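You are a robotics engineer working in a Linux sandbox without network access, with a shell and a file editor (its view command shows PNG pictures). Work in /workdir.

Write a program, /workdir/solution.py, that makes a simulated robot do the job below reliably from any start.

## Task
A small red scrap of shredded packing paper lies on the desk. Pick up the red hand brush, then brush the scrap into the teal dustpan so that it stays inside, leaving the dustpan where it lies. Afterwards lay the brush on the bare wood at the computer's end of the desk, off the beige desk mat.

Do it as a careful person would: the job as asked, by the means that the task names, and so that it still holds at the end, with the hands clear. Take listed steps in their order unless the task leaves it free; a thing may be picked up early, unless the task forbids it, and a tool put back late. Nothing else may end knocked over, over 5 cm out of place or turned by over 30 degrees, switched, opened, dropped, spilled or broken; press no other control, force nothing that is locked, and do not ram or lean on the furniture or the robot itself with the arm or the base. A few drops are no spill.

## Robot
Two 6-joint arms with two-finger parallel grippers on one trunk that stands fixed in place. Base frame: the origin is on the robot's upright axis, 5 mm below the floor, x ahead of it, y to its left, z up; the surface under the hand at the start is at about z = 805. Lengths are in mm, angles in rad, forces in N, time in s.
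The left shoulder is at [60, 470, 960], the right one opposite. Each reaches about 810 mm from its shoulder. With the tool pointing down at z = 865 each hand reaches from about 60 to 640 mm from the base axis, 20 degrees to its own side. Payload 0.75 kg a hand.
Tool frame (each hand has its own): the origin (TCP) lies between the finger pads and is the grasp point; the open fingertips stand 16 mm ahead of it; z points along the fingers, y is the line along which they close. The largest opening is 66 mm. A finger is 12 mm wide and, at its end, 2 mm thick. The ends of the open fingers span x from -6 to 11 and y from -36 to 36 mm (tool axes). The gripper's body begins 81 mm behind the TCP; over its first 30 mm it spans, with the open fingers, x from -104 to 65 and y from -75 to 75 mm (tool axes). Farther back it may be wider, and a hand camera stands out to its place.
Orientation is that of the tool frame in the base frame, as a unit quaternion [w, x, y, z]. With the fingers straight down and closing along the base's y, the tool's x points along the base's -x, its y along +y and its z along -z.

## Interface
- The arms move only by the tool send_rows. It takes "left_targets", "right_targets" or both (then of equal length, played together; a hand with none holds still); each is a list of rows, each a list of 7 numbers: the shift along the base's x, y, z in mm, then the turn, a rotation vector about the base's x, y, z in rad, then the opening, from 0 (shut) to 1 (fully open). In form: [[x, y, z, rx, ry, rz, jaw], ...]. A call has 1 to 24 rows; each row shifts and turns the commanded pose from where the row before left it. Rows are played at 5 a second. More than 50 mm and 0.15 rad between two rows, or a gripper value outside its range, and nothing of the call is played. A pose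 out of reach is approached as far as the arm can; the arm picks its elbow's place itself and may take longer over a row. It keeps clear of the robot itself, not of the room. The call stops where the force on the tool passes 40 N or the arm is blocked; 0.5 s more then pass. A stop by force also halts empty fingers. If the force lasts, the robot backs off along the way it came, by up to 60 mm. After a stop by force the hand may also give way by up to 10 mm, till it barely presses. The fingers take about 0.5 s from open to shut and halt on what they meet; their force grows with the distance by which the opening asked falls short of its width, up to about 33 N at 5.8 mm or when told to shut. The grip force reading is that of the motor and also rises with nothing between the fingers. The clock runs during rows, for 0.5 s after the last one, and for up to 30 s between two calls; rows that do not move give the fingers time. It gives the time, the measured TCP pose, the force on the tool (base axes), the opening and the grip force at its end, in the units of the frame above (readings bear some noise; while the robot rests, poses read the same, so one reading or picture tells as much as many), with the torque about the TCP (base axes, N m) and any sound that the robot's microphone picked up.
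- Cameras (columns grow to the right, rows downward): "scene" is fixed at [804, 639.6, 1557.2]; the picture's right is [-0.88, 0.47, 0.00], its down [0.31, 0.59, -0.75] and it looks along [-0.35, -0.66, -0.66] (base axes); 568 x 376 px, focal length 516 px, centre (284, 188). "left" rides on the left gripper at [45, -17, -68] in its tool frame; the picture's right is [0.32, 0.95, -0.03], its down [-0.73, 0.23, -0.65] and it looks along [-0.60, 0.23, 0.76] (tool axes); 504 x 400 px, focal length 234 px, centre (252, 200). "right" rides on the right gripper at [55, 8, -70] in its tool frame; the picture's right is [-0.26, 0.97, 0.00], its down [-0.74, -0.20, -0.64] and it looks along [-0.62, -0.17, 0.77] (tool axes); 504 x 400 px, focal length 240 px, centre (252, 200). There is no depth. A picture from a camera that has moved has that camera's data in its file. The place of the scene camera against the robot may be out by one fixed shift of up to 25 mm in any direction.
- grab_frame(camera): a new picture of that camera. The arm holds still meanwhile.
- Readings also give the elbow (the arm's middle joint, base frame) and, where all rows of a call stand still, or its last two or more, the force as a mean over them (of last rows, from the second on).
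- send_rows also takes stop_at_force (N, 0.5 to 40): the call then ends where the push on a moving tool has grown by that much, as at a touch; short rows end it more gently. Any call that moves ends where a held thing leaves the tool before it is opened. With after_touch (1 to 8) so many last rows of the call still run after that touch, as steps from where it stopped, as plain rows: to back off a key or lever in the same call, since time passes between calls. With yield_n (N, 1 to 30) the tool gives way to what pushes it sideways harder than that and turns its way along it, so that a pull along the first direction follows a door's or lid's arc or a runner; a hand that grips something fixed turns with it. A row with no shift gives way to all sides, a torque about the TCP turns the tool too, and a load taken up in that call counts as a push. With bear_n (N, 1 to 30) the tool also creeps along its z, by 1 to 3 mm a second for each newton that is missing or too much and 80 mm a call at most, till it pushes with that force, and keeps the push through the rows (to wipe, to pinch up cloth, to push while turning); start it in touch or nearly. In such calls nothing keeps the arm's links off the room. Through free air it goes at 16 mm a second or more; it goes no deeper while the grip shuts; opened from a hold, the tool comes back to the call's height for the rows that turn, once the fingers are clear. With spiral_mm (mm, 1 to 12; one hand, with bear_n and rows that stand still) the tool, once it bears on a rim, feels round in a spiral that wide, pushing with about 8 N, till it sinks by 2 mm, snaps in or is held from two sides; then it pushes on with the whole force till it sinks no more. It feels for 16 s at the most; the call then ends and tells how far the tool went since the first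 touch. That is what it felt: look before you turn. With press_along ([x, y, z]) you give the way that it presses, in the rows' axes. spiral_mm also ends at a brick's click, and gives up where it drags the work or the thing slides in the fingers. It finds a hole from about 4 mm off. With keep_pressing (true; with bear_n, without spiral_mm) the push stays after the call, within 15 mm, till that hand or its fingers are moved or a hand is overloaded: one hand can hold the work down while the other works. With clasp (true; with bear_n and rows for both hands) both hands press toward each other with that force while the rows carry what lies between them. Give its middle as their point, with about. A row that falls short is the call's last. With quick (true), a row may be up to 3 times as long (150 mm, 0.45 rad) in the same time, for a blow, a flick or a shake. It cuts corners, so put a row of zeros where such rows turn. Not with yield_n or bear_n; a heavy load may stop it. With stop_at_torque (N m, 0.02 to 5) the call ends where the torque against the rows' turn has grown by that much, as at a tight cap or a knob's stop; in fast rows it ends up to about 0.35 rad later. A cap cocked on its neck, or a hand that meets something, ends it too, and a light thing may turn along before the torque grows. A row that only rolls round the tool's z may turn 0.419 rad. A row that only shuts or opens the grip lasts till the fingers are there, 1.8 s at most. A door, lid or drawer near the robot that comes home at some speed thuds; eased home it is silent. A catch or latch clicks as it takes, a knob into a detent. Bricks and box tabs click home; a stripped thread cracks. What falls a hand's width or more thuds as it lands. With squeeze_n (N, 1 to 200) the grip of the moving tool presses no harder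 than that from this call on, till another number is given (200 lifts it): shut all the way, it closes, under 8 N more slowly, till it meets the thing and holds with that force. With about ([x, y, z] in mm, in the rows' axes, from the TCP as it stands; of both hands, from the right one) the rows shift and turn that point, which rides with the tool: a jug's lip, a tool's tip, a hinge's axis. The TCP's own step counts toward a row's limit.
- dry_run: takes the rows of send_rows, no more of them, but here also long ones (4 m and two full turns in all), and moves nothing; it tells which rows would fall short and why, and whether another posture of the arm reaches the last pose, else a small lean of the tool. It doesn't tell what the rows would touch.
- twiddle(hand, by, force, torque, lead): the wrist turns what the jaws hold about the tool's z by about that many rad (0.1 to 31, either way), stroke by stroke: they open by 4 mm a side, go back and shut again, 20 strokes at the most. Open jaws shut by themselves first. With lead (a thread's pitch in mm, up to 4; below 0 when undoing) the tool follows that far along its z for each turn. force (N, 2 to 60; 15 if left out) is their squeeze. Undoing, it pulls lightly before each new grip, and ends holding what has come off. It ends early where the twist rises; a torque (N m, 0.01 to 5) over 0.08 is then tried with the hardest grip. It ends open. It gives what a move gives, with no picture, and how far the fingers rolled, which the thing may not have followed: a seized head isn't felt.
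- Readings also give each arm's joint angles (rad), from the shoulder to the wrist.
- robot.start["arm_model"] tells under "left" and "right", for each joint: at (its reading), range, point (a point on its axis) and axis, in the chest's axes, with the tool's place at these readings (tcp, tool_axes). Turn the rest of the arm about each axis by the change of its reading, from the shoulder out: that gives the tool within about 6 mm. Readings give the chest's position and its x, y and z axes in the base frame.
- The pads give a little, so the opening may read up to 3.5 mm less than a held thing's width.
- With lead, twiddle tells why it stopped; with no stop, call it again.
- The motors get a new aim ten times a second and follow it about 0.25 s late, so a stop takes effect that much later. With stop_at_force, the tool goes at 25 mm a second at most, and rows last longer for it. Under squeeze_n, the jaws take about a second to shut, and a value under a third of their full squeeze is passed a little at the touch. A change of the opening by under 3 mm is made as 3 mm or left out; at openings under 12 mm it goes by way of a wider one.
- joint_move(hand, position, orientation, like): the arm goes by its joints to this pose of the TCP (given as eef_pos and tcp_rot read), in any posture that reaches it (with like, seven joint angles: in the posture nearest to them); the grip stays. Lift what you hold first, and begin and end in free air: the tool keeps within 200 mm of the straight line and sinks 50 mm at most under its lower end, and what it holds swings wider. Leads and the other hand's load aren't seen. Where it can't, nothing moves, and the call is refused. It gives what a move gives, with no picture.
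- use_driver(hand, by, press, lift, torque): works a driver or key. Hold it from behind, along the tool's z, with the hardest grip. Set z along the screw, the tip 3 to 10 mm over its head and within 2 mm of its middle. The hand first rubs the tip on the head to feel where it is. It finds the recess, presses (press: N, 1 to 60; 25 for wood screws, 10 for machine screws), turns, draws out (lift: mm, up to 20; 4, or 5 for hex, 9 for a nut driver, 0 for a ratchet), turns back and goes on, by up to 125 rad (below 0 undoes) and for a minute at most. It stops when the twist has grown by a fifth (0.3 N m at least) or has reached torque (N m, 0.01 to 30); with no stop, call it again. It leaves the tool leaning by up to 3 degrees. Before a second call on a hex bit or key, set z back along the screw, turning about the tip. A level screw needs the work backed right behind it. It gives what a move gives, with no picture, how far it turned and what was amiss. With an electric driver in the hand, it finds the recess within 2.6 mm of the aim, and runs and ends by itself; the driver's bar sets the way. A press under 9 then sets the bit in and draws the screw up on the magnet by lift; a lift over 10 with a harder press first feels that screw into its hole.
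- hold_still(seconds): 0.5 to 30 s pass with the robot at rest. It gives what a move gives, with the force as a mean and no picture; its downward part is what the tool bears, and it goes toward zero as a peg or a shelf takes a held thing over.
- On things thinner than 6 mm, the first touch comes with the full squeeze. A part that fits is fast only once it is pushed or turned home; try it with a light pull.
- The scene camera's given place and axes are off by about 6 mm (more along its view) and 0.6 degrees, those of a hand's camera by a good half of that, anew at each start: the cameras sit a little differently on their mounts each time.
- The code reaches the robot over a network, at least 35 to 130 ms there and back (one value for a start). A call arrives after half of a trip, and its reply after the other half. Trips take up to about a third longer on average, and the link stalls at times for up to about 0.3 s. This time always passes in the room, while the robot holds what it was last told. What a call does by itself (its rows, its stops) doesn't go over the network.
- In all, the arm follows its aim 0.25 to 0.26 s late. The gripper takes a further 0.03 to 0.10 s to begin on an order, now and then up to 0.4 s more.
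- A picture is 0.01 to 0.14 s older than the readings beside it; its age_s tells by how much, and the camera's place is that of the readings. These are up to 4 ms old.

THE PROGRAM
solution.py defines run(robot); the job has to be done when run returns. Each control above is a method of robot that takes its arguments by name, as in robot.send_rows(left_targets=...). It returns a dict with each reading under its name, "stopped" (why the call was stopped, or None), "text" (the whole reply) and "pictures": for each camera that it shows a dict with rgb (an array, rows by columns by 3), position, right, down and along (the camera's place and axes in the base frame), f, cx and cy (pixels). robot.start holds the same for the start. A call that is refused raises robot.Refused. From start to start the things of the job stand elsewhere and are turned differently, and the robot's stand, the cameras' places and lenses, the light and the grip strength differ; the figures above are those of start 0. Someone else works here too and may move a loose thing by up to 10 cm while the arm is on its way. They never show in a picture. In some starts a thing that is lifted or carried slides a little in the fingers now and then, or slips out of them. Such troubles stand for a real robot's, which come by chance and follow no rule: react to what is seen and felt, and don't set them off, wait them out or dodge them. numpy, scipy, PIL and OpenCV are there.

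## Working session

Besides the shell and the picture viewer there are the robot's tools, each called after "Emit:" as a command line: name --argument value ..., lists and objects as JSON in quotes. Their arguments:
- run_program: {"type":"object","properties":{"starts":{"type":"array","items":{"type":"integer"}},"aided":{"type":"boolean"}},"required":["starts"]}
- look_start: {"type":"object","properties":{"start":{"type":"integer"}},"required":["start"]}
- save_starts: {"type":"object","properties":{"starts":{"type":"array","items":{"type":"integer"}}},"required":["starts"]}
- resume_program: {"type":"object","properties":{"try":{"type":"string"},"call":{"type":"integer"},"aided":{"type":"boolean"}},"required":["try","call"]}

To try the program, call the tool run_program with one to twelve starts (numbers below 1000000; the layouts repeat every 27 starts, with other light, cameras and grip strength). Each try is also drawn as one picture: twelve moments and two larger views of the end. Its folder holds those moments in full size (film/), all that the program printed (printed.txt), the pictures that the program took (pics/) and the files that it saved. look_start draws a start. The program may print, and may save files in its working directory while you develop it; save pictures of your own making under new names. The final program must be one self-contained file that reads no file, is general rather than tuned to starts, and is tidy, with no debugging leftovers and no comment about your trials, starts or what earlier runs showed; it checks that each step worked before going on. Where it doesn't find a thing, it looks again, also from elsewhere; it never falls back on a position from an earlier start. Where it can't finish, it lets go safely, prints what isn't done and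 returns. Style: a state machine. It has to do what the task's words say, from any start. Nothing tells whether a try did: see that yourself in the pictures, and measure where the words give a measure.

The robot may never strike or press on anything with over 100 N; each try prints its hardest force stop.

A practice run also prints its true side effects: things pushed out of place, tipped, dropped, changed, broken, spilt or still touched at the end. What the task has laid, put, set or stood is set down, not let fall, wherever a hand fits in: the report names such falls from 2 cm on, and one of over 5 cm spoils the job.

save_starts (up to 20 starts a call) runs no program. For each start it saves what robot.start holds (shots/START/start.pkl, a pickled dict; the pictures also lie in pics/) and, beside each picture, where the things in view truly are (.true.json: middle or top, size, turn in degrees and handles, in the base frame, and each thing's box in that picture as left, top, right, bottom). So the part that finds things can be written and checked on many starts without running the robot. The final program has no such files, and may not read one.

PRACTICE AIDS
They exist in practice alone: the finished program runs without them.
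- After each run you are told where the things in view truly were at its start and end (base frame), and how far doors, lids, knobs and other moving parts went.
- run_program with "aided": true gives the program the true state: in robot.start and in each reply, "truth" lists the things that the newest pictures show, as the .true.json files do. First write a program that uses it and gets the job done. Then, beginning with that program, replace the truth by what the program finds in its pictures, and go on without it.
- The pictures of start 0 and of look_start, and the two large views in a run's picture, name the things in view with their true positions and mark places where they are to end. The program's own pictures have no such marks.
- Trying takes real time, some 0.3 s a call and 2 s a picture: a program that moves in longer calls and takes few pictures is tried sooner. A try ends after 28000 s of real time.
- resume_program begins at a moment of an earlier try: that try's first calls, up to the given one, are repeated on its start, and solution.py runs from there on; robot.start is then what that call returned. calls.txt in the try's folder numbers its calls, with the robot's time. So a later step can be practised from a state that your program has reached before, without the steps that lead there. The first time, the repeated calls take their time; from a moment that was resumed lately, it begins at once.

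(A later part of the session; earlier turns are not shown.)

```bash
cd /workdir && cat src/20_view.py src/30_world.py
```

```text
# ---------------------------------------------------------------- pictures

def loft(sections, chamfer):
    """The corners of a convex part, from its sections (x, half width, bottom, top)."""
    flat = 1 - chamfer
    ring = {(a * y, b * z) for y, z in ((1, flat), (flat, 1)) for a in (-1, 1) for b in (-1, 1)}
    return np.array([[x, y * half, (low + high + z * (high - low)) / 2]
                     for x, half, low, high in sections for y, z in sorted(ring)], float)


# The dustpan's origin is the middle of its lip, and x leads into it.
# The brush's origin, its tip, is the front edge of its bristles, and x leads ahead.
SHAPES = {
    "pan": [("teal", loft([(3, 122, 0, 2), (161, 122, 0, 47), (215, 122, 0, 48)], 0)),
            ("teal", loft([(206, 12, 32, 52), (333, 10, 44, 62), (341, 3, 52, 54)], 0.55)),
            ("dark", loft([(0, 121, 1, 1.5), (45, 121, 6, 7)], 0))],
    "brush": [("red", loft([(2, 13, 46, 59), (-35, 17, 45, 60), (-156, 17.5, 46, 58)], 0.3)),
              ("red", loft([(-133, 11.5, 48, 68), (-265, 10, 55, 78), (-278, 5, 63, 71)], 0.5))],
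}
TUFTS = [("straw", loft([(6, 22, 0, 48), (-156, 22, 0, 48)], 0))]


class View:
    """A picture of a hand's camera, split into the colours that matter."""

    def __init__(self, hand, picture, arms):
        self.hand = hand
        self.joints = {name: arm.joints for name, arm in arms.items()}
        axes = np.array([picture["right"], picture["down"], picture["along"]]).T
        self.mount = np.linalg.inv(arms[hand].measured) @ frame(Rotation.from_matrix(axes).as_matrix(), picture["position"])
        self.focal = picture["f"]
        self.centre = np.array([picture["cx"], picture["cy"]]) - 0.5
        rgb = cv2.GaussianBlur(np.asarray(picture["rgb"], np.float32), (0, 0), 0.7)
        value = rgb.max(2)
        grey = (value < 0.45 * np.percentile(value, 85)) & (np.ptp(rgb, axis=2) < 0.25 * value)
        if grey.sum() > 2000:
            cast = rgb[grey].mean(0)
            rgb *= cast.mean() / cast
        self.rgb = rgb
        self.white = np.percentile(rgb.max(2), 85)
        logs = np.log(rgb + 8)
        self.red, self.yellow = logs[..., 0] - logs[..., 1], logs[..., 1] - logs[..., 2]
        self.masks = {
            "teal": (self.red < -0.16) & (self.yellow > -0.1 + 0.2 * self.red),
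            "red": self.red - 0.5 * np.maximum(self.yellow, 0) > 0.36,
            "dark": (rgb.max(2) < 0.52 * self.white) & (np.abs(self.red) < 0.16),
        }
        self.outlines = {colour: self.outline(mask) for colour, mask in self.masks.items()}

    def project(self, points):
        """The pixels of points in the camera's frame."""
        return self.centre + self.focal * points[..., :2] / np.maximum(points[..., 2:], 10)

    def on_plane(self, camera, pixels, height):
        """Where the rays through pixels meet a level plane."""
        flat = (np.asarray(pixels, float) - self.centre) / self.focal
        rays = flat @ camera[:3, :2].T + camera[:3, 2]
        return camera[:2, 3] + rays[..., :2] * (height - camera[2, 3]) / np.minimum(rays[..., 2:], -0.05)

    @staticmethod
    def sample(image, pixels):
        pixels = pixels.astype(np.float32)
        return cv2.remap(image.astype(np.float32), pixels[..., 0], pixels[..., 1], cv2.INTER_LINEAR)

    def outline(self, mask):
        """Points and outward normals where a mask borders on something bright."""
        contours = cv2.findContours(mask.astype(np.uint8), cv2.RETR_LIST, cv2.CHAIN_APPROX_NONE)[0]
        kept = [contour[::2, 0] for contour in contours if len(contour) > 50]
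        if not kept:
            return np.zeros((0, 2)), np.zeros((0, 2))
        points = np.vstack(kept)
        slope = np.stack(np.gradient(cv2.GaussianBlur(mask.astype(np.float32), (0, 0), 1.5))[::-1], -1)
        normals = -slope[points[:, 1], points[:, 0]]
        normals /= length(normals)[:, None] + 1e-6
        offsets = np.linspace(-2, 3, 11)
        profile = self.sample(self.rgb, points[:, None] + offsets[:, None] * normals[:, None])
        inner, outer = profile[:, :1], profile[:, -1:]
        contrast = ((outer - inner) ** 2).sum(2)
        share = np.clip(((profile - inner) * (outer - inner)).sum(2) / (contrast + 1), 0, 1)
        points = points + normals * (3.25 - 0.5 * share.sum(1))[:, None]
        clear = (outer.max((1, 2)) > 0.52 * self.white) & (contrast[:, 0] > (0.2 * self.white) ** 2)
        return points[clear], normals[clear]

    def silhouette(self, shape, pose):
        image = np.zeros(self.red.shape, np.uint8)
        for _, corners in shape:
            cv2.fillConvexPoly(image, cv2.convexHull(self.project(apply(pose, corners)).round().astype(np.int32)), 1)
        return image

    def hide(self, shape, pose, colours):
        """Forget the outlines of these colours where a shape stands before them."""
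        zone = cv2.dilate(self.silhouette(shape, pose), np.ones((15, 15), np.uint8))
        for colour in colours:
            points, normals = self.outlines[colour]
            kept = self.sample(zone, points[None])[0] == 0 if len(points) else []
            self.outlines[colour] = points[kept], normals[kept]

    def match(self, shape, colour, pose):
        """Pair each outline point with the nearest edge of a shape that faces the same way.

        Gives the distances to those edges, their parts across the edges, and how those
        parts change with a step of the shape.
        """
        points, normals = self.outlines[colour]
        hulls = [corners[cv2.convexHull(self.project(apply(pose, corners)).astype(np.float32),
                                        returnPoints=False)[:, 0]]
                 for part_colour, corners in shape if part_colour == colour]
        starts = apply(pose, np.vstack(hulls))
        ends = apply(pose, np.vstack([np.roll(hull, -1, 0) for hull in hulls]))
        edges = self.project(ends) - self.project(starts)
        outward = edges[:, ::-1] * [1, -1] / (length(edges)[:, None] + 1e-6)
        offset = points[:, None] - self.project(starts)
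        along = np.clip((offset * edges).sum(2) / (length(edges) ** 2 + 1e-6), 0, 1)
        distance = length(offset - along[..., None] * edges) + 1e3 * (normals @ outward.T < 0.8)
        each, nearest = np.arange(len(points)), distance.argmin(1)
        starts, ends, outward = starts[nearest], ends[nearest], outward[nearest]
        share = along[each, nearest, None]
        share = share * starts[:, 2:] / (share * starts[:, 2:] + (1 - share) * ends[:, 2:])
        spots = starts + share * (ends - starts)
        depth = np.maximum(spots[:, 2:], 10)
        pull = (np.c_[outward, -(outward * spots[:, :2] / depth).sum(1)] * self.focal / depth) @ pose[:3, :3]
        slope = np.c_[pull, np.cross(apply(np.linalg.inv(pose), spots), pull)]
        return distance[each, nearest], (offset[each, nearest] * outward).sum(1), slope

    def fit(self, shape, pose, spread):
        """Fit a shape to the outlines, from a pose in the camera's frame with that covariance."""
        step, stiffness = np.zeros(6), np.linalg.inv(spread)
        colour = shape[0][0]
        for gate in (45, 35, 25, 18, 12, 8, 6, 4, 3, 3):
            information, force = np.zeros((6, 6)), -stiffness @ step
            for each in {part[0] for part in shape} if gate <= 6 else [colour]:
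                distance, error, slope = self.match(shape, each, pose @ nudge(step))
                weight = np.maximum(1 - (distance / gate) ** 2, 0) ** 2 / max(2.0, gate / 3) ** 2
                information += slope.T * weight @ slope
                force += slope.T * weight @ error
            step = step + np.linalg.solve(information + stiffness, force)
        pose = pose @ nudge(step)
        hits = (self.match(shape, colour, pose)[0] < 2).sum()
        zone = cv2.dilate(self.silhouette(shape, pose), np.ones((25, 25), np.uint8))
        nearby = self.sample(zone, self.outlines[colour][0][None]).sum() if hits else 1
        hull = cv2.convexHull(self.project(apply(pose, np.vstack([part[1] for part in shape]))).astype(np.float32))
        return Fit(step, information, hits, hits / max(nearby, 1), 2.2 * hits / cv2.arcLength(hull, True),
                   np.sqrt(step @ stiffness @ step))


@dataclass
class Fit:
    step: np.ndarray
    information: np.ndarray
    hits: int           # outline points that lie on the shape
    agreement: float    # their share of the outline points round about
    coverage: float     # the share of the shape's outline that they cover
    surprise: float     # the step, in standard deviations

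    @property
    def good(self):
        return self.hits >= 30 and self.agreement > 0.6 and self.surprise < 7


# ---------------------------------------------------------------- what is known

def pan_floor(local):
    """The height of the dustpan's ramp and floor at points of its own frame."""
    depth, across = local[..., 0], local[..., 1]
    return np.where(depth < 45, depth * 0.17, 5.0) * ((depth > 0) & (depth < 215) & (np.abs(across) < 122))


def pan_room(local, height):
    """How far points are from the dustpan's walls and handle. Height above them counts double."""
    depth, across, height = (np.asarray(part, np.float32) for part in (local[..., 0], np.abs(local[..., 1]), height))
    room = np.inf
    for first, last, inner, outer, top in ((0, 215, 119, 123, np.clip(0.29 * depth + 1, 2, 48)),
                                           (196, 215, 0, 123, 48), (206, 342, 0, 12, 62)):
        beside = np.sqrt((depth - np.clip(depth, first, last)) ** 2 + (across - np.clip(across, inner, outer)) ** 2)
        room = np.minimum(room, np.maximum(beside, 2 * (height - top)))
    return room


@dataclass
class Edge:
    """A straight border of the bare wood."""

    inward: np.ndarray
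    offset: float

    def room(self, points):
        return points[..., :2] @ self.inward - self.offset


@dataclass
class Scrap:
    place: np.ndarray
    half: np.ndarray    # from its middle to one end
    rim: float = 2.5

    def extent(self, way):
        return np.abs(way @ self.half) + self.rim


class World:
    """A Kalman filter over the errors of arms and cameras and the places of things."""

    SPREADS = {
        "left": [0.02, 0.012, 0.012, 0.04, 0.04, 0.03], "left camera": [3.5] * 3 + [0.006] * 3,
        "right": [0.02, 0.012, 0.012, 0.04, 0.04, 0.03], "right camera": [3.5] * 3 + [0.006] * 3,
        "shake": [0.7] * 3 + [0.002] * 3,       # of a single picture
        "desk": [12],                           # height
        "pan": [30, 30, 10],                    # x, y, heading
        "brush": [30, 30, 10, 1.5],             # x, y, heading, height over the desk
        "grip": [4, 1.5, 3, 1.0, 2.0],          # the TCP in the brush's frame, its skew and lean
        "rise": [3],                            # of the held brush's tip over the desk
    }
    WOOD_WIDTH = 435    # from the mat to the end of the desk
    OVERHANG = 35       # of the shelf, over the foot of what stands at the back

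    def __init__(self, arms):
        self.arms = arms
        ends = np.cumsum([len(spread) for spread in self.SPREADS.values()])
        self.index = {name: slice(end - len(spread), end) for (name, spread), end in zip(self.SPREADS.items(), ends)}
        self.state, self.covariance = np.zeros(ends[-1]), np.zeros((ends[-1], ends[-1]))
        for name in self.SPREADS:
            self.reset(name, 0)
        self.reset("desk", 802)
        self.known = set()
        self.held = False
        self.front = self.mat = self.back = self.shelf = self.end = None

    def __getitem__(self, name):
        return self.state[self.index[name]]

    def reset(self, name, value):
        block = self.index[name]
        self.state[block] = value
        self.covariance[block] = self.covariance[:, block] = 0
        self.loosen(name, self.SPREADS[name])

    def loosen(self, name, spread):
        self.covariance[self.index[name], self.index[name]] += np.diag(np.square(spread))

    @property
    def desk(self):
        return self["desk"][0]

    def tool(self, hand, joints):
        return self.arms[hand].forward(joints + self[hand])

    def camera(self, view):
        tool = self.tool(view.hand, view.joints[view.hand])
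        return tool @ view.mount @ nudge(self[view.hand + " camera"] + self["shake"])

    def in_pan(self, points):
        x, y, heading = self["pan"]
        (cosine, sine), ahead, left = direction(heading), points[..., 0] - x, points[..., 1] - y
        return np.stack([cosine * ahead + sine * left, cosine * left - sine * ahead], -1)

    def from_pan(self, local):
        x, y, heading = self["pan"]
        return np.asarray(local) @ direction([heading, heading + 90]) + [x, y]

    def floor(self, points):
        return np.maximum(pan_floor(self.in_pan(points)), 3.0 * (self.mat.room(points) < 0))

    def skew(self):
        return attitude(self["grip"][3], 0, self["grip"][4])

    def held_brush(self, joints):
        """The pose of the brush that hinges in the left hand with its tip on the desk."""
        tool = self.tool("left", joints)
        axes, lever = tool[:3, :3] @ DOWN, self.skew() @ self["grip"][:3]
        up = axes[2]
        cosine, sine = up[0] * lever[0] + up[2] * lever[2], up[0] * lever[2] - up[2] * lever[0]
        height = tool[2, 3] - self.desk - self["rise"][0] - up[1] * lever[1]
        swing = np.arctan2(sine, cosine) - np.arccos(np.clip(height / np.hypot(sine, cosine), -1, 1))
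        rotation = axes @ attitude(0, np.degrees(swing)) @ self.skew()
        return frame(rotation, tool[:3, 3] - rotation @ self["grip"][:3])

    def pose(self, thing, view=None):
        if thing == "brush" and self.held:
            return self.held_brush(view.joints["left"] if view else self.arms["left"].joints)
        x, y, heading, *height = self[thing]
        return frame(attitude(heading), [x, y, self.desk + sum(height)])

    def relative(self, thing, view):
        return np.linalg.inv(self.camera(view)) @ self.pose(thing, view)

    def measure(self, thing, view):
        """Fit a thing near its expected place. Gives the fit and the estimate that would follow."""
        pose = self.relative(thing, view)
        back = np.linalg.inv(pose)
        slope = np.zeros((6, len(self.state)))
        for k in range(len(self.state)):
            self.state[k] += 1e-4
            slope[:, k] = difference(back @ self.relative(thing, view), np.eye(4)) / 1e-4
            self.state[k] -= 1e-4
        wobble = [0.5, 0.5, 0.5, 0.02, 0.006, 0.004] if thing == "brush" else [0.5] * 3 + [0.002] * 3
        spread = slope @ self.covariance @ slope.T + np.diag(np.square(wobble))
        fit = view.fit(SHAPES[thing], pose, spread)
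        gain = self.covariance @ slope.T @ np.linalg.inv(spread)
        learnt = spread - np.linalg.inv(np.linalg.inv(spread) + fit.information)
        return fit, (self.state + gain @ fit.step, self.covariance - gain @ learnt @ gain.T)

    def guesses(self, thing, view):
        """Places on the desk at which a thing would best cover the patches of its colour."""
        shape, camera = SHAPES[thing], self.camera(view)
        mask, back = view.masks[shape[0][0]], np.linalg.inv(camera)
        worth = np.where(mask, 1.0, np.where(view.masks["dark"], -0.05, -0.7)).astype(np.float32)
        middle = np.vstack([part[1] for part in shape[:2]]).mean(0) * [0.6 if thing == "pan" else 0.8, 0, 0.8]
        _, _, stats, centres = cv2.connectedComponentsWithStats(mask.astype(np.uint8))
        places = view.on_plane(camera, centres, self.desk + middle[2])
        patches = [k for k in np.argsort(-stats[:, 4]) if k and stats[k, 4] > 200 and 200 < length(places[k]) < 850]
        ranked = []
        for k in patches[:2]:
            for heading in range(-180, 180, 15):
                rotation, tries = attitude(heading), []
                for shift in [(x, y, 0) for x in (-70, -35, 0, 35, 70) for y in ((-50, 0, 50) if thing == "pan" else (0,))]:
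                    x, y = places[k] - (rotation @ (middle + shift))[:2]
                    cover = view.silhouette(shape, back @ frame(rotation, [x, y, self.desk]))
                    tries.append((float(np.vdot(worth, cover)), x, y, heading))
                ranked.append(max(tries))
        return [guess[1:] for guess in sorted(ranked, reverse=True)[:6] if guess[0] > 0]

    def search(self, thing, view):
        """Look for a thing all over a picture. Gives the best sure fit, if any, and its estimate."""
        before, found = (self.state, self.covariance), []
        for guess in self.guesses(thing, view):
            self.state, self.covariance = before[0].copy(), before[1].copy()
            self.reset(thing, guess if thing == "pan" else [*guess, 1.5])
            self.state[self.index[thing]][:3] = self.measure(thing, view)[1][0][self.index[thing]][:3]
            found.append(self.measure(thing, view))
        self.state, self.covariance = before
        sure = [(fit, after) for fit, after in found if fit.good and fit.agreement > 0.85 and fit.coverage > 0.4]
        return max(sure, key=lambda entry: entry[0].hits, default=(None, None))

    def learn(self, view):
        """Take in a picture. Gives the things that it shows."""
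        self.reset("shake", 0)
        for hand in self.arms:
            self.loosen(hand, [0.0005] * 6)
        if self.held:
            self.reset("rise", self.floor(self.pose("brush", view)[:2, 3]))
        seen = set()
        for thing in ("brush", "pan"):
            if thing == "pan" and "brush" in self.known:
                view.hide(SHAPES["brush"] + TUFTS, self.relative("brush", view), ("teal", "dark"))
            fit, after = self.measure(thing, view) if thing in self.known else (None, None)
            good = fit is not None and fit.good
            if not (good and fit.agreement > 0.9 and fit.surprise < 4.5 or thing == "brush" and self.held):
                rival, elsewhere = self.search(thing, view)
                if rival and (not good or rival.hits > 1.1 * fit.hits or rival.surprise < fit.surprise - 3):
                    good, after = True, elsewhere
            if good:
                self.state, self.covariance = after
                seen.add(thing)
        self.known |= seen
        return seen

    def wood_seen(self, view, places):
        """How much like bare wood places of the desk look in a picture, and which of them it shows."""
        back = np.linalg.inv(self.camera(view))
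        hidden = view.masks["dark"] | view.masks["red"] | (view.silhouette(SHAPES["pan"], self.relative("pan", view)) > 0)

        def at(image, points):
            spots = apply(back, np.concatenate([points, np.full(points.shape[:-1] + (1,), self.desk)], -1))
            return view.sample(image, view.project(spots)) * (spots[..., 2] > 50)

        ring = self.from_pan(direction(np.arange(0, 360, 2.0)) * [[[150]], [[170]], [[190]]] + [105, 0])
        warmth, hue = view.red + view.yellow, view.red - view.yellow
        usable = (at(~hidden, ring) > 0.99) & (at(warmth, ring) > 0.2)
        if usable.sum() < 20:
            return np.zeros((2, *places.shape[:-1]))
        wood = np.clip((warmth / np.median(at(warmth, ring)[usable]) - 0.55) / 0.25, 0, 1)
        wood *= np.clip(2 - np.abs(hue - np.median(at(hue, ring)[usable])) / 0.07, 0, 1)
        return at(wood * ~hidden, places), at(~hidden, places) + 0.15 * at(view.masks["dark"], places)

    def map_desk(self, views):
        """Find the desk's front edge, the mat's edge and the foot of what stands at the back."""
        self.reset("shake", 0)
        middle, ticks = self.from_pan([105, 0]), np.arange(-450, 451, 2.0)
        places = middle + np.stack(np.meshgrid(ticks, ticks), -1)
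        wood, shown = np.sum([self.wood_seen(view, places) for view in views], 0)
        wood = np.where(shown > 0.1, np.minimum(1.5 * wood / np.maximum(shown, 0.1), 1), np.nan)

        def best_edge(heading, nearest, farthest, span):
            inward, along = direction([heading, heading + 90])
            offsets = np.arange(-farthest - 8, -nearest + 8, 1.0)
            points = offsets[:, None, None] * inward + np.arange(*span, 3.0)[:, None] * along
            strip = ndimage.correlate1d(View.sample(wood, (points + 450) / 2), np.ones(7) / 7, axis=0)
            support = 3 * np.nansum(strip[8:] - strip[:-8], 1)
            return support.max(), Edge(inward, middle @ inward + offsets[4 + support.argmax()])

        corners = [(best_edge(heading, 100, 420, (-120, 330)), best_edge(heading - 90, 120, 420, (-250, 250)))
                   for heading in np.arange(-15, 15.1, 0.5)]
        front, mat = max(corners, key=lambda corner: corner[0][0] + corner[1][0])
        ahead = bearing(front[1].inward)
        back = max((best_edge(ahead + 180 + skew, 100, 400, (-170, 70)) for skew in range(-12, 13)),
                   key=lambda edge: edge[0])
        self.front, self.mat, self.back = front[1], mat[1], back[1]
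        foot = np.linalg.solve([self.mat.inward, self.back.inward], [self.mat.offset + 200, self.back.offset])
        self.shelf = Edge(-self.front.inward, -foot @ self.front.inward + self.OVERHANG)
        self.end = Edge(-self.mat.inward, -self.mat.offset - self.WOOD_WIDTH)
        return front[0] > 90 and mat[0] > 70 and back[0] > 40

    def scraps(self, view):
        """The red specks of a picture that have a scrap's size and lie on the desk."""
        camera = self.camera(view)
        redness = view.red - 0.5 * np.maximum(view.yellow, 0)
        around = cv2.medianBlur(np.clip(redness * 255, 0, 255).astype(np.uint8), 21) / 255
        count, labels = cv2.connectedComponents((redness > np.maximum(around + 0.14, 0.24)).astype(np.uint8))
        brush = cv2.dilate(view.silhouette(SHAPES["brush"], self.relative("brush", view)), np.ones((9, 9), np.uint8))
        found = []
        for label in np.flatnonzero(np.bincount(labels.ravel()) >= 10)[1:]:
            rows, columns = np.nonzero(labels == label)
            if brush[rows, columns].mean() > 0.3 or redness[rows, columns].max() < 0.36:
                continue
            pixels = np.c_[columns, rows]
            height = self.desk + 2 + self.floor(view.on_plane(camera, pixels.mean(0), self.desk + 3))
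            points = view.on_plane(camera, pixels, height)
            place = points.mean(0)
            variances, axes = np.linalg.eigh(np.cov(points.T))
            width, size = np.sqrt(12 * np.abs(variances))
            on_desk = min(self.front.room(place), self.back.room(place), self.mat.room(place) + 120,
                          self.end.room(place) + 20) > 0
            if on_desk and 9 < size < 42 and width < 14:
                found.append(Scrap(place, axes[:, 1] * size / 2))
        return found
```

```bash
cd /workdir && cat src/40_plan.py
```

```text
# ---------------------------------------------------------------- plans

# A stance of the held brush is (x, y, heading, pitch, lean), with x and y those of its tip.
# A style of stroke is (bearing from the heading, pitch, lean, how far the scrap is to lie
# ahead of the tip, run-up, follow-through, risk).
STYLES = np.array(
    [(side * angle, pitch, -side * 20, ahead, 26, 0, angle_risk + pitch_risk)
     for side in (1, -1)
     for angle, angle_risk in ((55, 1.5), (66, 0.8), (77, 0.3), (88, 0), (100, 0), (112, 0.2), (125, 0.8))
     for pitch, ahead, pitch_risk in ((4, -36, 0), (8, -27, 0.1), (5, -17, 0.6), (14, -21, 0.4), (20, -17, 0.9))]
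    + [(angle, 12, 0, 0, 16, -8, 0.9 + abs(angle) / 50) for angle in (-15, 0, 15)]
    + [(180 + angle, 22, 0, -12, 32, 0, 1.2 + abs(angle) / 100) for angle in (-30, -15, 0, 15, 30)])

BRISTLES = np.array([(x, y, 0) for x in (0, -8, -16, -24, -33, -43, -54, -66, -79, -93, -107, -121, -135, -150)
                     for y in (-13, 13)] + [(0, -4, 0), (0, 4, 0)], float)
STOCK = np.array([(x, side * y, z) for x, y, z in ((2, 13, 45), (2, 13, 60), (-20, 16, 45), (-45, 17, 45), (-75, 17, 45))
                  for side in (-1, 1)], float)
SPINE = np.array([(x, 0, z) for x in range(0, -280, -15) for z in (15, 50)], float)
GRIPPER = np.array([(x, y, z) for x, z in ((65, -81), (-104, -111)) for y in (-75, 75)], float)
BULK = np.array([(0, 0, -20, 45), (0, 0, -110, 85), (-115, 0, -115, 60), (0, 0, -200, 60)], float)   # balls round a hand
TILTS = np.arange(-10, 61, 10.0)


def hazard(room):
    """What little room costs, counted in strokes."""
    return 4 * np.exp(-np.maximum(room, -8) / 4) + np.maximum(-8 - room, 0)


def between(start, end, step):
    """Points from one to another, at most a step apart in each coordinate."""
    return np.linspace(start, end, int(np.max(np.abs(np.subtract(end, start)) / step)) + 2)


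def aimed(rotation, mount, spot, height, column=0.0, row=-0.35):
    """Tool poses at a height over a spot that put it at a place in the picture, given in focal lengths."""
    sight = np.stack(np.broadcast_arrays(column, row, 1.0), -1) @ mount[:3, :3].T
    lens, ray = rotation @ mount[:3, 3], (rotation @ sight[..., None])[..., 0]
    return frame(rotation, spot + ray * ((height + lens[..., 2]) / np.minimum(ray[..., 2], -0.1))[..., None] - lens)


@dataclass
class Stroke:
    scrap: np.ndarray
    target: np.ndarray
    style: int
    start: np.ndarray
    end: np.ndarray


class Planner:
    """Finds strokes that lead the scrap into the dustpan, and ways for the brush between them."""

    REACH = 578     # from shoulder to wrist; a straighter arm reads its friction as a collision
    FREE_MAT = 105  # farther onto the mat stands the mouse
    DEPTH = 105     # to which the scrap is swept into the dustpan

    def __init__(self, world):
        self.world = world
        self.failures = []

    def placed(self, place, angles, points):
        """Points of the brush at stances, with their heights over the desk."""
        tip = np.concatenate([place, self.world.floor(place)[..., None]], -1)
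        return tip[..., None, :] + points @ np.swapaxes(attitude(*np.moveaxis(angles, -1, 0)), -1, -2)

    def hand_risks(self, place, angles):
        """The risk to the hand at stances, for each tilt that it can take about the hinge."""
        world = self.world
        tcp = self.placed(place, angles, world["grip"][None, :3])
        axes = attitude(angles[..., :1], -TILTS, angles[..., 2:]) @ DOWN
        corners = GRIPPER @ np.swapaxes(axes, -1, -2)
        wrist = tcp + [0, 0, world.desk] - Arm.WRIST * axes[..., 2] - world.arms["left"].shoulder
        rooms = (self.REACH - length(wrist), (length(wrist[..., :2]) - 170) / 2,
                 tcp[..., 2] + corners[..., 2].min(-1) - 40,
                 world.shelf.room(tcp) + (corners[..., :2] @ world.shelf.inward).min(-1))
        return sum(map(hazard, rooms)) + ((TILTS - 20) / 80) ** 2

    def hand(self, stance):
        """The pose of the left tool that gives the brush a stance."""
        risks = self.hand_risks(stance[:2], stance[2:])
        tilt = np.average(TILTS, weights=np.exp((risks.min() - risks) / 0.05))
        rotation = attitude(*stance[2:]) @ self.world.skew().T @ attitude(0, -stance[3] - tilt) @ DOWN
        return raised(frame(rotation, self.placed(stance[:2], stance[2:], self.world["grip"][None, :3])[0]), self.world.desk)

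    def risk(self, place, angles):
        """The risk of stances: to strike something, to leave the desk or to be out of reach."""
        world = self.world
        body = self.placed(place, angles, np.vstack([BRISTLES, STOCK]))
        depth, across = np.moveaxis(world.in_pan(place), -1, 0)
        # The bristles bend only sideways, so end on they would catch the lip and shove the dustpan.
        lip = np.maximum(np.maximum(np.abs(depth) - 8, np.abs(across) - 130),
                         np.abs(wrap(angles[..., 0] - world["pan"][2])) - 42)
        rooms = (pan_room(world.in_pan(body), body[..., 2]).min(-1) - 4, world.back.room(body).min(-1), lip,
                 world.front.room(place) - 14, world.end.room(place) - 14,
                 np.maximum(world.mat.room(body) + self.FREE_MAT, 2 * (body[..., 2] - 40)).min(-1))
        return sum(map(hazard, rooms)) + self.hand_risks(place, angles).min(-1)

    def scrap_risk(self, start, ends):
        """The risk of straight ways for the scrap."""
        world = self.world
        points = np.linspace(start, ends, 60)[2:]
        local = world.in_pan(points)
        rooms = (pan_room(local, 0) - 10, world.front.room(points) - 22, world.end.room(points) - 22,
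                 world.mat.room(points) - 15, world.back.room(points) - 12)
        crossing = ((local[0, :, 0] < 10) & (local[-1, :, 0] > 10) & (np.abs(local[-1, :, 1]) < 122))
        slant = wrap(bearing((ends - start).T) - world["pan"][2])
        return sum(map(hazard, rooms)).max(0) + crossing * (slant / 60) ** 2

    def strokes(self, scrap, targets):
        """The best stroke to each target, with its cost."""
        distance, course = length(targets - scrap.place), bearing((targets - scrap.place).T)
        headings = wrap(course[:, None] - STYLES[:, 0])
        target, style = np.nonzero((headings > -115) & (headings < 30))
        _, pitch, lean, ahead, run_up, through, cost = STYLES[style].T
        heading, way = headings[target, style], direction(course[target])
        angles = np.c_[heading, pitch, lean]
        touch = scrap.place - ahead[:, None] * direction(heading)
        starts = touch - way * (run_up + scrap.extent(way))[:, None]
        ends = touch + way * (distance[target] + through)[:, None]
        places = np.linspace(starts, ends, 14)
        bristles = self.placed(places, angles, BRISTLES[6:28:4] * [1, 0, 0])
        propped = (self.world.floor(bristles) > bristles[..., 2]).any(-1).mean(0)
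        cost = cost * (0.6 + distance[target] / 250) + self.risk(places, angles).max(0) + 4 * propped
        for failure in self.failures:
            if length(failure.scrap - scrap.place) < 30:
                unlike = length((angles - failure.start[2:]) / [20, 10, 20]) + np.abs(STYLES[failure.style, 0] - STYLES[style, 0]) / 40
                cost += 1.5 * np.exp(-unlike)
        for k in np.unique(target):
            best = np.where(target == k, cost, np.inf).argmin()
            yield k, 1 + distance[k] / 400 + cost[best], Stroke(
                scrap.place, targets[k], style[best], np.r_[starts[best], angles[best]], np.r_[ends[best], angles[best]])

    def route(self, scrap):
        """The cheapest chain of strokes that ends in the dustpan, with its cost."""
        local = np.array([(depth, side * across) for depth in (-75, -48, -30, -16, 30, 65, 88, self.DEPTH, 180, 255, 300, 380)
                          for across in (15, 45, 70, 92, 146, 160, 178) for side in (-1, 1)], float)
        nodes = self.world.from_pan(local)
        goals = (local[:, 0] > 80) & (local[:, 0] <= self.DEPTH) & (np.abs(local[:, 1]) < 80)
        shallow = goals * ((self.DEPTH - local[:, 0]) / 40 + (local[:, 1] / 130) ** 2)
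        unsettled = np.ones(len(nodes), bool)
        queue = [(0, -1, -1, [])]
        while queue:
            cost, node, _, chain = heapq.heappop(queue)
            if chain:
                if goals[node]:
                    return cost, chain
                if not unsettled[node]:
                    continue
                unsettled[node] = False
                scrap = Scrap(nodes[node], np.zeros(2), 8)
            costs = cost + shallow + self.scrap_risk(scrap.place, nodes)
            distance = length(nodes - scrap.place)
            useful = unsettled & (distance > 20) & (distance < 300)
            useful = np.flatnonzero(useful & (costs < costs.min(where=useful, initial=np.inf) + 12))
            for k, more, stroke in self.strokes(scrap, nodes[useful]) if len(useful) else ():
                heapq.heappush(queue, (costs[useful[k]] + more, useful[k], node, chain + [stroke]))
        raise Trouble("no stroke leads into the dustpan")

    def withdrawal(self, stroke):
        """The stance after a stroke that frees the scrap and lets the camera see it."""
        back = (stroke.start - stroke.end) / length(stroke.start - stroke.end)
        options = [(np.r_[stroke.end[:3], pitch, share * stroke.end[4]] + distance * back, share + (60 - distance) / 30)
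                   for distance in (30, 45, 60) for share in (-1.25, 0, 1) for pitch in (stroke.end[3], stroke.end[3] + 8)]
        return min(options, key=lambda option: option[1] + self.risk(option[0][:2], option[0][2:]))[0]

    def drag_risk(self, place, angles, scrap):
        """The risk of stances on the way from one stroke to the next."""
        world = self.world
        heading, pitch, lean = np.moveaxis(angles, -1, 0)
        bristles = self.placed(place, angles, BRISTLES)
        scrap_room = np.maximum(length(bristles[..., :2] - scrap.place) - 16, 3 * (bristles[..., 2] - 12)).min(-1)
        # Steep bristles hook behind the top of the dustpan's ramp, unless the brush leans toward the lip.
        depth, across = np.moveaxis(world.in_pan(place), -1, 0)
        outward = lean * np.sin(np.radians(world["pan"][2] - heading))
        hooks = (depth > 0) & (depth < 65) & (np.abs(across) < 122) & (pitch > 6) & (outward < 19)
        return (3 * self.risk(place, angles) + hazard(scrap_room / 2) + 3 * hooks + pitch / 200
                + np.maximum(5 - world.mat.room(place), 0) / 20)

    def transfer(self, start, goal, scrap):
        """Stances that drag the brush from one to another, round the scrap and the dustpan's walls."""
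        world = self.world
        corners = np.array([start[:2], goal[:2], world.from_pan([0, 0])]) - goal[:2]
        xs, ys = (goal[k] + 10 * np.arange(corners[:, k].min() // 10 - 8, corners[:, k].max() // 10 + 10) for k in (0, 1))
        headings = np.arange(goal[2] % 10 - 120, 30, 10)
        places = np.stack(np.meshgrid(xs, ys, indexing="ij"), -1)
        outward = 28 * np.sign(np.sin(np.radians(world["pan"][2] - start[2])))
        layers = [start[3:], goal[3:], (5, 0), (14, 0), (26, 0), (14, outward), (26, outward)]
        angles = np.array([[(heading, *layer) for layer in layers] for heading in headings])
        cost = np.stack([self.drag_risk(places[:, :, None], fan, scrap) for fan in angles], 2)
        node, last = ((*(np.abs(ticks - value).argmin() for ticks, value in zip((xs, ys, headings), stance)), layer)
                      for layer, stance in enumerate((start, goal)))
        steps = 0.25 * length((np.stack(np.indices((3, 3, 3)), -1) - 1) * [1, 1, 1.5])
        switch = 0.8
        to_go = np.full(cost.shape, np.inf)
        to_go[last] = 0
        while True:
            stepped = ndimage.grey_erosion(to_go, structure=-steps[..., None], mode="nearest")
            better = cost + np.minimum(stepped, to_go.min(-1, keepdims=True) + switch)
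            if not (better < np.minimum(to_go, to_go[node])).any():
                break
            to_go = np.minimum(to_go, better)
        padded, path = np.pad(to_go, 1, constant_values=np.inf)[..., 1:], [start]
        while node != last:
            x, y, heading, layer = node
            around = padded[x:x + 3, y:y + 3, heading:heading + 3, layer] + steps
            if around.min() < to_go[x, y, heading].min() + switch:
                node = (*np.add(node[:3], np.unravel_index(around.argmin(), around.shape)) - 1, layer)
            else:
                node = (x, y, heading, to_go[x, y, heading].argmin())
            path.append(np.r_[places[node[:2]], angles[node[2:]]])
        return [*ndimage.uniform_filter1d(np.array(path), 3, axis=0, mode="nearest")[1:-1], goal]

    def resting_place(self):
        """The stance on the bare wood in which the brush is best clear of everything."""
        world = self.world
        ticks = np.arange(-330, 331, 10.0)
        places = world.from_pan([105, 0]) + np.stack(np.meshgrid(ticks, ticks), -1).reshape(-1, 1, 2)
        angles = np.array([(heading, 0, 0) for heading in np.arange(-105, 21, 3.0)])
        body = self.placed(places, angles, np.linspace([0, 0, 0], [-278, 0, 0], 12))
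        local = world.in_pan(body)
        ramp = length(local - np.clip(local, [0, -122], [200, 122]))
        rooms = (np.minimum(pan_room(local, 0), ramp) - 24, world.mat.room(body) - 40, world.front.room(body) - 35,
                 world.end.room(body) - 45, world.back.room(body) - 40)
        cost = sum(hazard(room.min(-1) / 2) for room in rooms) + self.hand_risks(places, angles).min(-1)
        place, heading = np.unravel_index(cost.argmin(), cost.shape)
        return np.r_[places[place, 0], angles[heading]]

    def viewpoint(self, target, mount, stance, left_tools, shunned):
        """The pose of the right tool from which its camera best sees a place.

        The left tool will pass through the given poses and leave the brush in that stance.
        The camera keeps away from the shunned places.
        """
        world = self.world
        now, spot = world.tool("right", world.arms["right"].aim), np.r_[target, world.desk]
        heading, pitch, lean, column, row, height = np.random.default_rng(0).uniform(
            [-100, -35, -35, -0.5, -0.6, 215], [75, 40, 35, 0.5, 0.2, 300], (4000, 6)).T
        tools = np.concatenate([[now], aimed(attitude(heading, pitch, lean) @ DOWN, mount, spot, height, column, row)])
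        cameras, bulk = tools @ mount, apply(tools, BULK[:, :3])
        lenses, radii = cameras[:, :3, 3], BULK[:, 3]
        brush = self.placed(stance[:2], stance[2:], SPINE) + [0, 0, world.desk]
        left = apply(np.array(left_tools), BULK[:, :3])

        def gap(points, balls):
            return (length(points[..., None, :] - balls) - radii).min(-1)

        points = apply(np.linalg.inv(cameras), np.vstack([spot, apply(world.pose("pan"), SHAPES["pan"][0][1]), brush[1:20:2]]))
        x, y = np.moveaxis(points[..., :2] / np.maximum(points[..., 2:], 10), -1, 0)
        margin = np.min([1 - np.abs(x), 0.8 - np.abs(y), np.maximum(-0.35 - y, 0.3 - np.abs(x - 0.1))], 0)
        rise = np.arange(8, 200, 8.0)
        sight = spot + rise[:, None] * ((lenses - spot) / (lenses - spot)[:, 2:])[:, None]
        free = np.min([pan_room(world.in_pan(sight), rise), length(sight[:, :12, None] - brush).min((1, 2))[:, None] - 20 + 0 * rise,
                       gap(sight, left[-1])], (0, 2))
        passage = np.linspace(bulk[0], bulk, 5)[1:]
        rooms = (self.REACH - 15 - length(bulk[:, -1] - world.arms["right"].shoulder),
                 (world.end.room(bulk) + 45 - radii).min(1), (world.shelf.room(bulk) - radii).min(1),
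                 (gap(passage, left[0]) - radii).min((0, 2)) - 20,
                 np.min([gap(bulk, balls) - radii for balls in left], (0, 2)) - 20)
        cost = 5 * sum(map(hazard, rooms)) + hazard(np.maximum(free / 2, -2)) + hazard(np.maximum(60 * margin[:, 0], -4))
        cost += length(points[:, 0]) / 150 + 2 * (margin[:, 1:] < 0).mean(1)
        cost[1:] += 0.3 + length(bulk[1:] - bulk[0]).max(1) / 400
        for place in shunned:
            cost += 4 * np.exp(-length(lenses - place) / 100)
        return tools[cost.argmin()]
```

```bash
cd /workdir && cat src/50_job.py; cat dev/spy.py dev/build.py dev/again.py dev/ex.py; tail -60 solution.py
```

```text
# ---------------------------------------------------------------- the job

class Job:
    """The state machine. Each state is a method that returns the next one."""

    HEAD_GRIP = ((-105, 0, 55), 10, (30, 40))       # place on the brush, tilt of the tool, expected opening
    HANDLE_GRIP = ((-253, 0, 64), 25, (16, 26))

    def __init__(self, robot):
        self.robot = robot
        self.arms = {hand: Arm(robot, hand) for hand in ("left", "right")}
        self.left = self.arms["left"]
        self.world = World(self.arms)
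        self.planner = Planner(self.world)
        self.views = [View(hand, robot.start["pictures"][hand], self.arms) for hand in self.arms]
        self.mounts = {view.hand: view.mount for view in self.views}
        self.scrap = self.stroke = None
        self.strokes_left = 30

    # -- moving and looking

    def tool(self, hand):
        return self.world.tool(hand, self.arms[hand].aim)

    def move(self, hand, poses, speed=35):
        arm, offset = self.arms[hand], self.world[hand]
        pose, joints, path = self.tool(hand), arm.aim + offset, []
        for goal in poses:
            for part in between(np.zeros(6), difference(goal, pose), [speed] * 3 + [0.12] * 3)[1:]:
                joints, miss = arm.inverse(advance(pose, part), joints)
                if miss > 3:
                    raise Trouble(f"a pose is out of the {hand} arm's reach")
                path.append(joints - offset)
            pose = goal
        arm.follow(path)

    def settle(self, pose, speed=20):
        """Bring the left tool closely to a pose."""
        for _ in range(4):
            self.move("left", [pose], speed)
            if length(difference(pose, self.world.tool("left", self.left.joints))[:3]) < 3:
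                break

    def stance(self):
        pose = self.world.held_brush(self.left.aim) if self.world.held else self.world.pose("brush")
        heading, lean, pitch = Rotation.from_matrix(pose[:3, :3]).as_euler("ZXY", degrees=True)
        return np.r_[pose[:2, 3], heading, pitch, lean]

    def drag(self, stances, speed=35):
        legs = [between(start, end, [60, 60, 12, 12, 12])[1:] for start, end in zip([self.stance(), *stances], stances)]
        self.move("left", [self.planner.hand(stance) for stance in np.vstack(legs)], speed)
        low, high = self.HANDLE_GRIP[2]
        if not low < self.left.width < high:
            raise Trouble("the brush has slipped")

    def look(self, hand):
        """Take a picture and learn from it. Gives the things that it shows."""
        self.views.append(View(hand, self.robot.grab_frame(camera=hand)["pictures"][hand], self.arms))
        return self.world.learn(self.views[-1])

    def look_at(self, hand, place, heading, height=235):
        """Look at a place of the desk, as steeply as the arm's reach allows."""
        poses = aimed(attitude(heading, np.arange(10, -40, -2)) @ DOWN, self.mounts[hand], np.r_[place[:2], self.world.desk], height)
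        stretch = length(apply(poses, [[0, 0, -Arm.WRIST]])[:, 0] - self.arms[hand].shoulder)
        self.move(hand, [poses[np.maximum(stretch, Planner.REACH - 25).argmin()]])
        return self.look(hand)

    def locate(self, hand, thing):
        """Look over that hand's side of the desk until a thing has been found."""
        side = 1 if hand == "left" else -1
        for ahead, aside, heading in ((460, 130, 0), (420, 220, 10), (520, 170, 20), (400, 120, 30)):
            if thing not in self.world.known:
                self.look_at(hand, [ahead, side * aside], -side * heading, 270)
        if thing not in self.world.known:
            raise Trouble(f"the {thing} is not in sight")

    def watch(self, place, stances=(), shunned=()):
        """Bring the right camera to where it sees a place and is out of the way of the brush's next stances."""
        tools = [self.tool("left"), *map(self.planner.hand, stances)]
        stance = stances[-1] if len(stances) else self.stance()
        pose = self.planner.viewpoint(place, self.mounts["right"], stance, tools, shunned)
        if not np.allclose(pose, self.tool("right")):
            self.move("right", [pose])

    def sighting(self):
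        """The scrap as the newest picture shows it, or None."""
        found = self.world.scraps(self.views[-1])
        return min(found, default=None, key=lambda scrap: abs(length(scrap.half) - 12) + (
            length(scrap.place - self.scrap.place) / 40 if self.scrap else 0))

    def grasp(self, place, tilt, widths):
        """Close the left hand on the standing brush, looking again on the way down."""
        def pose():
            return self.world.pose("brush") @ frame(attitude(0, -tilt) @ DOWN, place)

        for _ in range(4):
            expected = pose()
            self.move("left", [raised(expected, 70)])
            if "brush" not in self.look("left"):
                raise Trouble("the brush is not where it was")
            if length(difference(pose(), expected)[:3]) < 12:
                break
        self.settle(pose())
        self.left.set_jaw(0)
        if not widths[0] < self.left.width < widths[1]:
            raise Trouble("the fingers missed the brush")

    def release(self):
        self.left.set_jaw(1)
        self.world.loosen("brush", [8, 8, 3, 1])
        self.move("left", [raised(self.tool("left"), 70)], 20)

    # -- states

    def survey(self):
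        world = self.world
        for view in self.views:
            world.learn(view)
        self.locate("left", "brush")
        self.look_at("left", apply(world.pose("brush"), [-140, 0, 0]), -20)
        self.locate("right", "pan")
        middle = world.from_pan([105, 0])
        self.look_at("right", middle + [-130, 60], 45)
        self.look_at("right", middle + [90, 60], 20)
        self.look_at("left", apply(world.pose("brush"), [-60, 0, 0]), -85)
        if not world.map_desk(self.views):
            raise Trouble("the edges of the bare wood are not in sight")
        for view in self.views:
            self.scrap = max(world.scraps(view), key=lambda scrap: length(scrap.half), default=self.scrap)
        return self.pick_up

    def pick_up(self):
        """Lift the brush by its head and stand it clear of the dustpan, ready for the working grip."""
        self.grasp(*self.HEAD_GRIP)
        brush, tool = self.world.pose("brush"), self.tool("left")
        shift = -brush[:3, 0] * np.clip(self.world.mat.room(brush[:2, 3]) - 55, 0, 40)
        goal = advance(tool, np.r_[shift, 0, 0, 0])
        self.move("left", [raised(tool, 30), raised(goal, 30)], 15)
        self.settle(goal, 8)
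        self.world["brush"][:2] += shift[:2]
        self.release()
        return self.take_handle

    def take_handle(self):
        self.grasp(*self.HANDLE_GRIP)
        tcp = (np.linalg.inv(self.world.pose("brush")) @ self.world.tool("left", self.left.joints))[:3, 3]
        self.world.reset("grip", [tcp[0], 0, tcp[2], 0, 0])
        self.world.held = True
        self.drag([np.r_[self.stance()[:3], 10, 0]], 15)
        return self.find_scrap

    def find_scrap(self):
        tried = []
        for _ in range(4):
            self.watch(self.scrap.place, shunned=tried)
            self.look("right")
            scrap = self.sighting()
            if scrap:
                break
            tried.append(self.world.camera(self.views[-1])[:3, 3])
        else:
            raise Trouble("the scrap is not in sight")
        self.scrap = scrap
        if self.stroke and length(scrap.place - self.stroke.target) > 25:
            self.planner.failures.append(self.stroke)
        self.stroke = None
        depth, across = self.world.in_pan(scrap.place)
        return self.lay_down if 76 < depth < 200 and abs(across) < 95 else self.approach

    def approach(self):
        if not self.strokes_left:
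            return self.lay_down
        self.strokes_left -= 1
        self.stroke = stroke = self.planner.route(self.scrap)[1][0]
        path = self.planner.transfer(self.stance(), stroke.start, self.scrap)
        # With the brush on its heel for a moment, bent front bristles spring straight.
        rest = np.r_[stroke.start[:3], -1, 0]
        if self.planner.risk(rest[:2], rest[2:]) < 1.5:
            path += [rest]
        self.watch(self.scrap.place, [*between(stroke.start, stroke.end, 40), *path])
        self.drag(path)
        return self.sweep

    def sweep(self):
        self.look("right")
        scrap = self.sighting() or self.scrap
        shift = np.r_[scrap.place - self.scrap.place, 0, 0, 0]
        if length(shift) > 10:
            self.scrap = scrap
            return self.approach
        start, end = self.stroke.start + shift, self.stroke.end
        self.drag([start])
        self.drag(between(start, end, 18), 30)
        self.drag([self.planner.withdrawal(self.stroke)], 20)
        self.scrap = Scrap(self.stroke.target, scrap.half)
        return self.find_scrap

    def lay_down(self):
        rest = self.planner.resting_place()
        path = self.planner.transfer(self.stance(), rest + [0, 0, 0, 3, 0], self.scrap)
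        self.watch(self.scrap.place, path)
        self.drag(path)
        self.drag([rest + [0, 0, 0, -1.5, 0]] * 2, 6)
        self.settle(self.planner.hand(rest), 6)
        self.world.held = False
        self.world.reset("brush", [*rest[:3], 0])
        self.release()
        return self.inspect

    def inspect(self):
        self.move("left", [raised(self.tool("left"), 60)])
        self.look("left")
        return None


def run(robot):
    job = Job(robot)
    state = job.survey
    while state:
        state = state()
"wraps the program for development: logs replies, prints comparisons with the truth"
import pickle,time,traceback,os
import numpy as np
def wrap(G):
    real=G['run'];Job=G['Job'];World=G['World'];Planner=G['Planner']
    L=[];T={};out=[];J={}
    i=lambda v:' '.join('%d'%round(float(k)) for k in np.ravel(v))
    def say(*a): out.append(' '.join(map(str,a)))
    def note(o):
        tr=o.get('truth') or []
        if isinstance(tr,dict): tr=tr['things']
        for t in tr: T[t['name']+('_top' if 'top' in t else '')]=t
        if 't' in o: J['t']=o['t']
    class R:
        def __init__(s,r): s.r=r;s.start=r.start;s.Refused=r.Refused;L.append(dict(r.start));note(r.start)
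        def __getattr__(s,n):
            f=getattr(s.r,n)
            def g(**k):
                o=f(**k);d={a:b for a,b in o.items() if a!='pictures'};d['call']=(n,k)
                if n=='grab_frame': d['cam']=k['camera'];d['pic']=dict(o['pictures'][k['camera']])
                L.append(d);note(o)
                if o.get('stopped'): say('   STOP',len(L)-1,o['stopped'][:150])
                return o
            return g
    def tpan():
        P=T['dustpan'];return np.r_[P['centre'][:2]+171.5*G['direction'](P['yaw']),P['yaw']+180]
    def rel(p):
        x,y,h=tpan();return (np.array(p[:2])-[x,y])@G['direction']([h,h+90]).T
    def status(job):
        w=job.world;s=''
        if 'dustpan' in T and 'paper shred' in T:
            J.setdefault('p0',np.r_[T['dustpan']['centre'][:2],T['dustpan']['yaw']]);S=T['paper shred']
            s+=' TRUE S[%s a%d t%d] dpan[%s]'%(i(rel(S['centre'])),(S['yaw']-tpan()[2])%180,S['tilt'],i(G['wrap'](np.r_[T['dustpan']['centre'][:2],T['dustpan']['yaw']]-J['p0'])))
            if 'hand brush' in T and 'brush' in w.known and 'pan' in w.known:
                B=T['hand brush'];P=w.pose('brush');c=G['apply'](P,[-138,0,39])
                s+=' berr[%s z%d y%.1f]'%(i(w.in_pan(c)-rel(B['centre'])),round(c[2]-w.desk-B['centre'][2]+T['standing desk right end_top']['top'][2]),G['wrap'](G['bearing'](P[:,0])-w['pan'][2]-B['yaw']+tpan()[2]))
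        return s
    def state(n):
        f=getattr(Job,n)
        def g(job):
            J['job']=job;say('%s @%d t%d'%(n.upper(),len(L)-1,J.get('t',0)))
            try: r=f(job)
            except G['Trouble'] as e: say('   TROUBLE',e,status(job));raise
            w=job.world
            if n in('find_scrap','sweep','approach','survey','inspect','lay_down','take_handle'): say('   ->',('S[%s]'%i(w.in_pan(job.scrap.place)) if job.scrap else ''),status(job),('grip['+i(w['grip'])+'] w%.1f'%job.left.width if w.held else ''))
            return r
        g.__name__=n;setattr(Job,n,g)
    names=list(Job.__dict__);
    for n in names[names.index('survey'):]:
        if callable(Job.__dict__[n]) and not n.startswith('_'): state(n)
    m=World.measure;srch=World.search;ln=World.learn
    def learn(w,v,*a):
        pre={t:m(w,t,v)[0] for t in sorted(w.known)};J['s']=[];r=ln(w,v,*a)
        say('    pic',len(L)-1,v.hand[0],''.join(sorted(x[0] for x in r)),*['%s(%d %.2f %.1f)'%(t[0],f.hits,f.agreement,f.surprise) for t,f in pre.items()],*J['s'],*(['sc[%s L%d]'%(i(w.in_pan(c.place)),2*G['length'](c.half)) for c in w.scraps(v)] if w.mat else []))
        return r
    def search(w,t,v):
        r=srch(w,t,v)
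        if r[0]: J['s'].append('found-%s(%d %.2f %.1f)'%(t[0],r[0].hits,r[0].agreement,r[0].surprise))
        return r
    World.learn=learn;World.search=search
    rt=Planner.route
    def route(p,s):
        t=time.time();c,ch=rt(p,s);ST=G['STYLES']
        say('    plan %.1f %.1fs'%(c,time.time()-t),*['| phi%d h%d p%d a%d ->[%s]'%(ST[k.style,0],k.start[2],k.start[3],ST[k.style,3],i(p.world.in_pan(k.target))) for k in ch[:1]],'+%d'%(len(ch)-1))
        return c,ch
    Planner.route=route
    def run(robot):
        try: real(R(robot))
        except BaseException: say(traceback.format_exc()[-300:])
        finally:
            pickle.dump(L,open('log.pkl','wb'));open('spy.txt','w').write('\n'.join(out)+'\n')
            print('strokes',sum(l.startswith('SWEEP') for l in out),'troubles',sum('TROUBLE' in l for l in out),'t',J.get('t'));print(out[-1])
    return run
import glob,sys,shutil
src=''.join(open(f).read() for f in sorted(glob.glob('/workdir/src/*.py')))
open('/workdir/dev/sweep.py','w').write(src)
if 'final' in sys.argv: open('/workdir/solution.py','w').write(src)
elif 'dev' in sys.argv: open('/workdir/solution.py','w').write(src+open('/workdir/dev/hook.py').read())
"rebuild a Job from the log of a run, at the moment that a resumed robot starts from"
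import pickle,numpy as np
def rebuild(G,robot,run):
    globals().update({k:v for k,v in G.items() if not k.startswith('__') and k!='run'})
    L=pickle.load(open(f'/workdir/runs/{run}/log.pkl','rb'));now=robot.start
    class F: start=L[0]
    job=Job(F);w=job.world;A=job.left;closed=False
    for v in job.views: w.learn(v)
    for n,d in enumerate(L[1:],1):
        name,k=d['call']
        if 'pic' in d:
            job.views.append(View(d['cam'],d['pic'],job.arms));w.learn(job.views[-1])
            if w.mat: job.scrap=job.sighting() or job.scrap
            continue
        for h,a in job.arms.items():
            a.read(d)
            for row in k.get(h+'_targets',[]): a.command=advance(a.command,np.array(row[:6]));a.jaw=row[6]
            if d['stopped'] and h+'_targets' in k: a.command=a.measured
        if A.jaw==0 and not w.mat: w.map_desk(job.views)
        if not w.held and 15<A.width<26:
            t=(np.linalg.inv(w.pose('brush'))@w.tool('left',A.joints))[:3,3];w.reset('grip',[t[0],0,t[2],0,0]);w.held=True
        if closed and A.jaw==1:
            if w.held: P=w.pose('brush');w.held=False;w.reset('brush',[*P[:2,3],bearing(P[:,0]),0])
            w.loosen('brush',[30,30,5,1])
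        closed=A.jaw==0
        if abs(d['t']-now['t'])<.051: break
    else: raise SystemError('no such moment')
    for a in job.arms.values():
        a.robot=robot;a.aim=a.joints;e=a.inverse(a.command,a.joints)[0]-a.joints;a.trend=np.clip(e/a.PLAY,-1,1);a.bias=.5*(e-a.trend*a.PLAY)
    job.robot=robot;job.log=L[:n+1]
    return job
"helpers for experiments on a rebuilt job"
import sys;sys.path.insert(0,'/workdir/dev')
import sweep,again
from sweep import *
np.set_printoptions(precision=1,suppress=True,linewidth=200)
T={}
class R:
    def __init__(s,r): s.r=r;s.start=r.start;s.Refused=r.Refused;s.note(r.start)
    def note(s,o):
        for t in o.get('truth') or []: T[t['name']+('_top' if 'top' in t else '')]=t
    def __getattr__(s,n):
        def g(**k): o=getattr(s.r,n)(**k);s.note(o);return o
        return g
i=lambda v:' '.join('%d'%round(float(k)) for k in np.ravel(v))
def P(): return np.r_[T['dustpan']['centre'][:2],T['dustpan']['yaw']]
def S():
    p=P();o=p[:2]+171.5*direction(p[2]);s=T['paper shred'];return np.r_[(s['centre'][:2]-o)@direction([p[2]+180,p[2]+270]).T,(s['yaw']-p[2])%180,s['tilt']]
def begin(robot,run):
    job=again.rebuild(vars(sweep),R(robot),run)
    for d in job.log: job.robot.note(d)
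    return job
def st(job,u,v,h,p,l): return np.r_[job.world.from_pan([u,v]),h,p,l]
import sys;sys.path.insert(0,'/workdir/dev')
from ex import *
def run(robot):
    j=begin(robot,'023_start8');rng=np.random.default_rng(1);out=[];w=j.world
    def go(g): j.drag(j.planner.transfer(j.stance(),g,Scrap(w.from_pan(S()[:2]),np.zeros(2)))[::-2][::-1])
    def at(s,h,a,du,p,l): return st(j,*(s[:2]-a*direction(h)+[du,0]),w['pan'][2]+h,p,l)
    def back():
        s=S()
        if s[0]>-14:
            go(at(s,-80,-22,32,6,22));e=np.array([-26,s[1]+np.clip(-50-s[1],-14,14)])
            j.drag([at(e,-85,-22,0,6,22)],18);j.drag([at(e,-85,-22,28,6,0)])
    trials=[(p,a,l,sp) for p,a in((3,-18),(3,-34),(8,-12),(8,-20),(8,-30),(14,-10),(14,-20),(20,-8),(20,-16)) for l,sp in((20,18),(20,45),(8,18),(32,18))]
    for k in rng.permutation(len(trials)):
        p,a,l,sp=trials[k];h=-85;s=S();P0=P()
        if abs(s[1])>95 or s[0]>45 or s[0]<-100: print('lost',s);break
        go(at(s,h,a,-36,4,0));j.drag([at(s,h,a,-36,-1,0)]);j.drag([at(s,h,a,-36,p,-l)]);s0=S()
        j.move('left',[j.planner.hand(at(s,h,a,22+(p>10)*12-s[0],p,-l))],sp);s1=S()
        if s1[0]<5: j.drag([at(s,h,a,48-s[0],p,-l)],sp)
        s2=S()
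        if s2[0]>=5: j.drag([at(s,h,a,s2[0]-40-s[0],p,0)])
        out.append(((p,a,l,sp),len(out),'OK  ' if s2[0]>5 else 'FAIL',i(s0),'|',i(s1),'|',i(s2[:1]),'pan',i(wrap(P()-P0))))
        open('res.txt','w').write('\n'.join(' '.join(map(str,o)) for o in sorted(out)))
        for _ in range(2): back()
        if length(P()-P0)>2: j.look('right')
```

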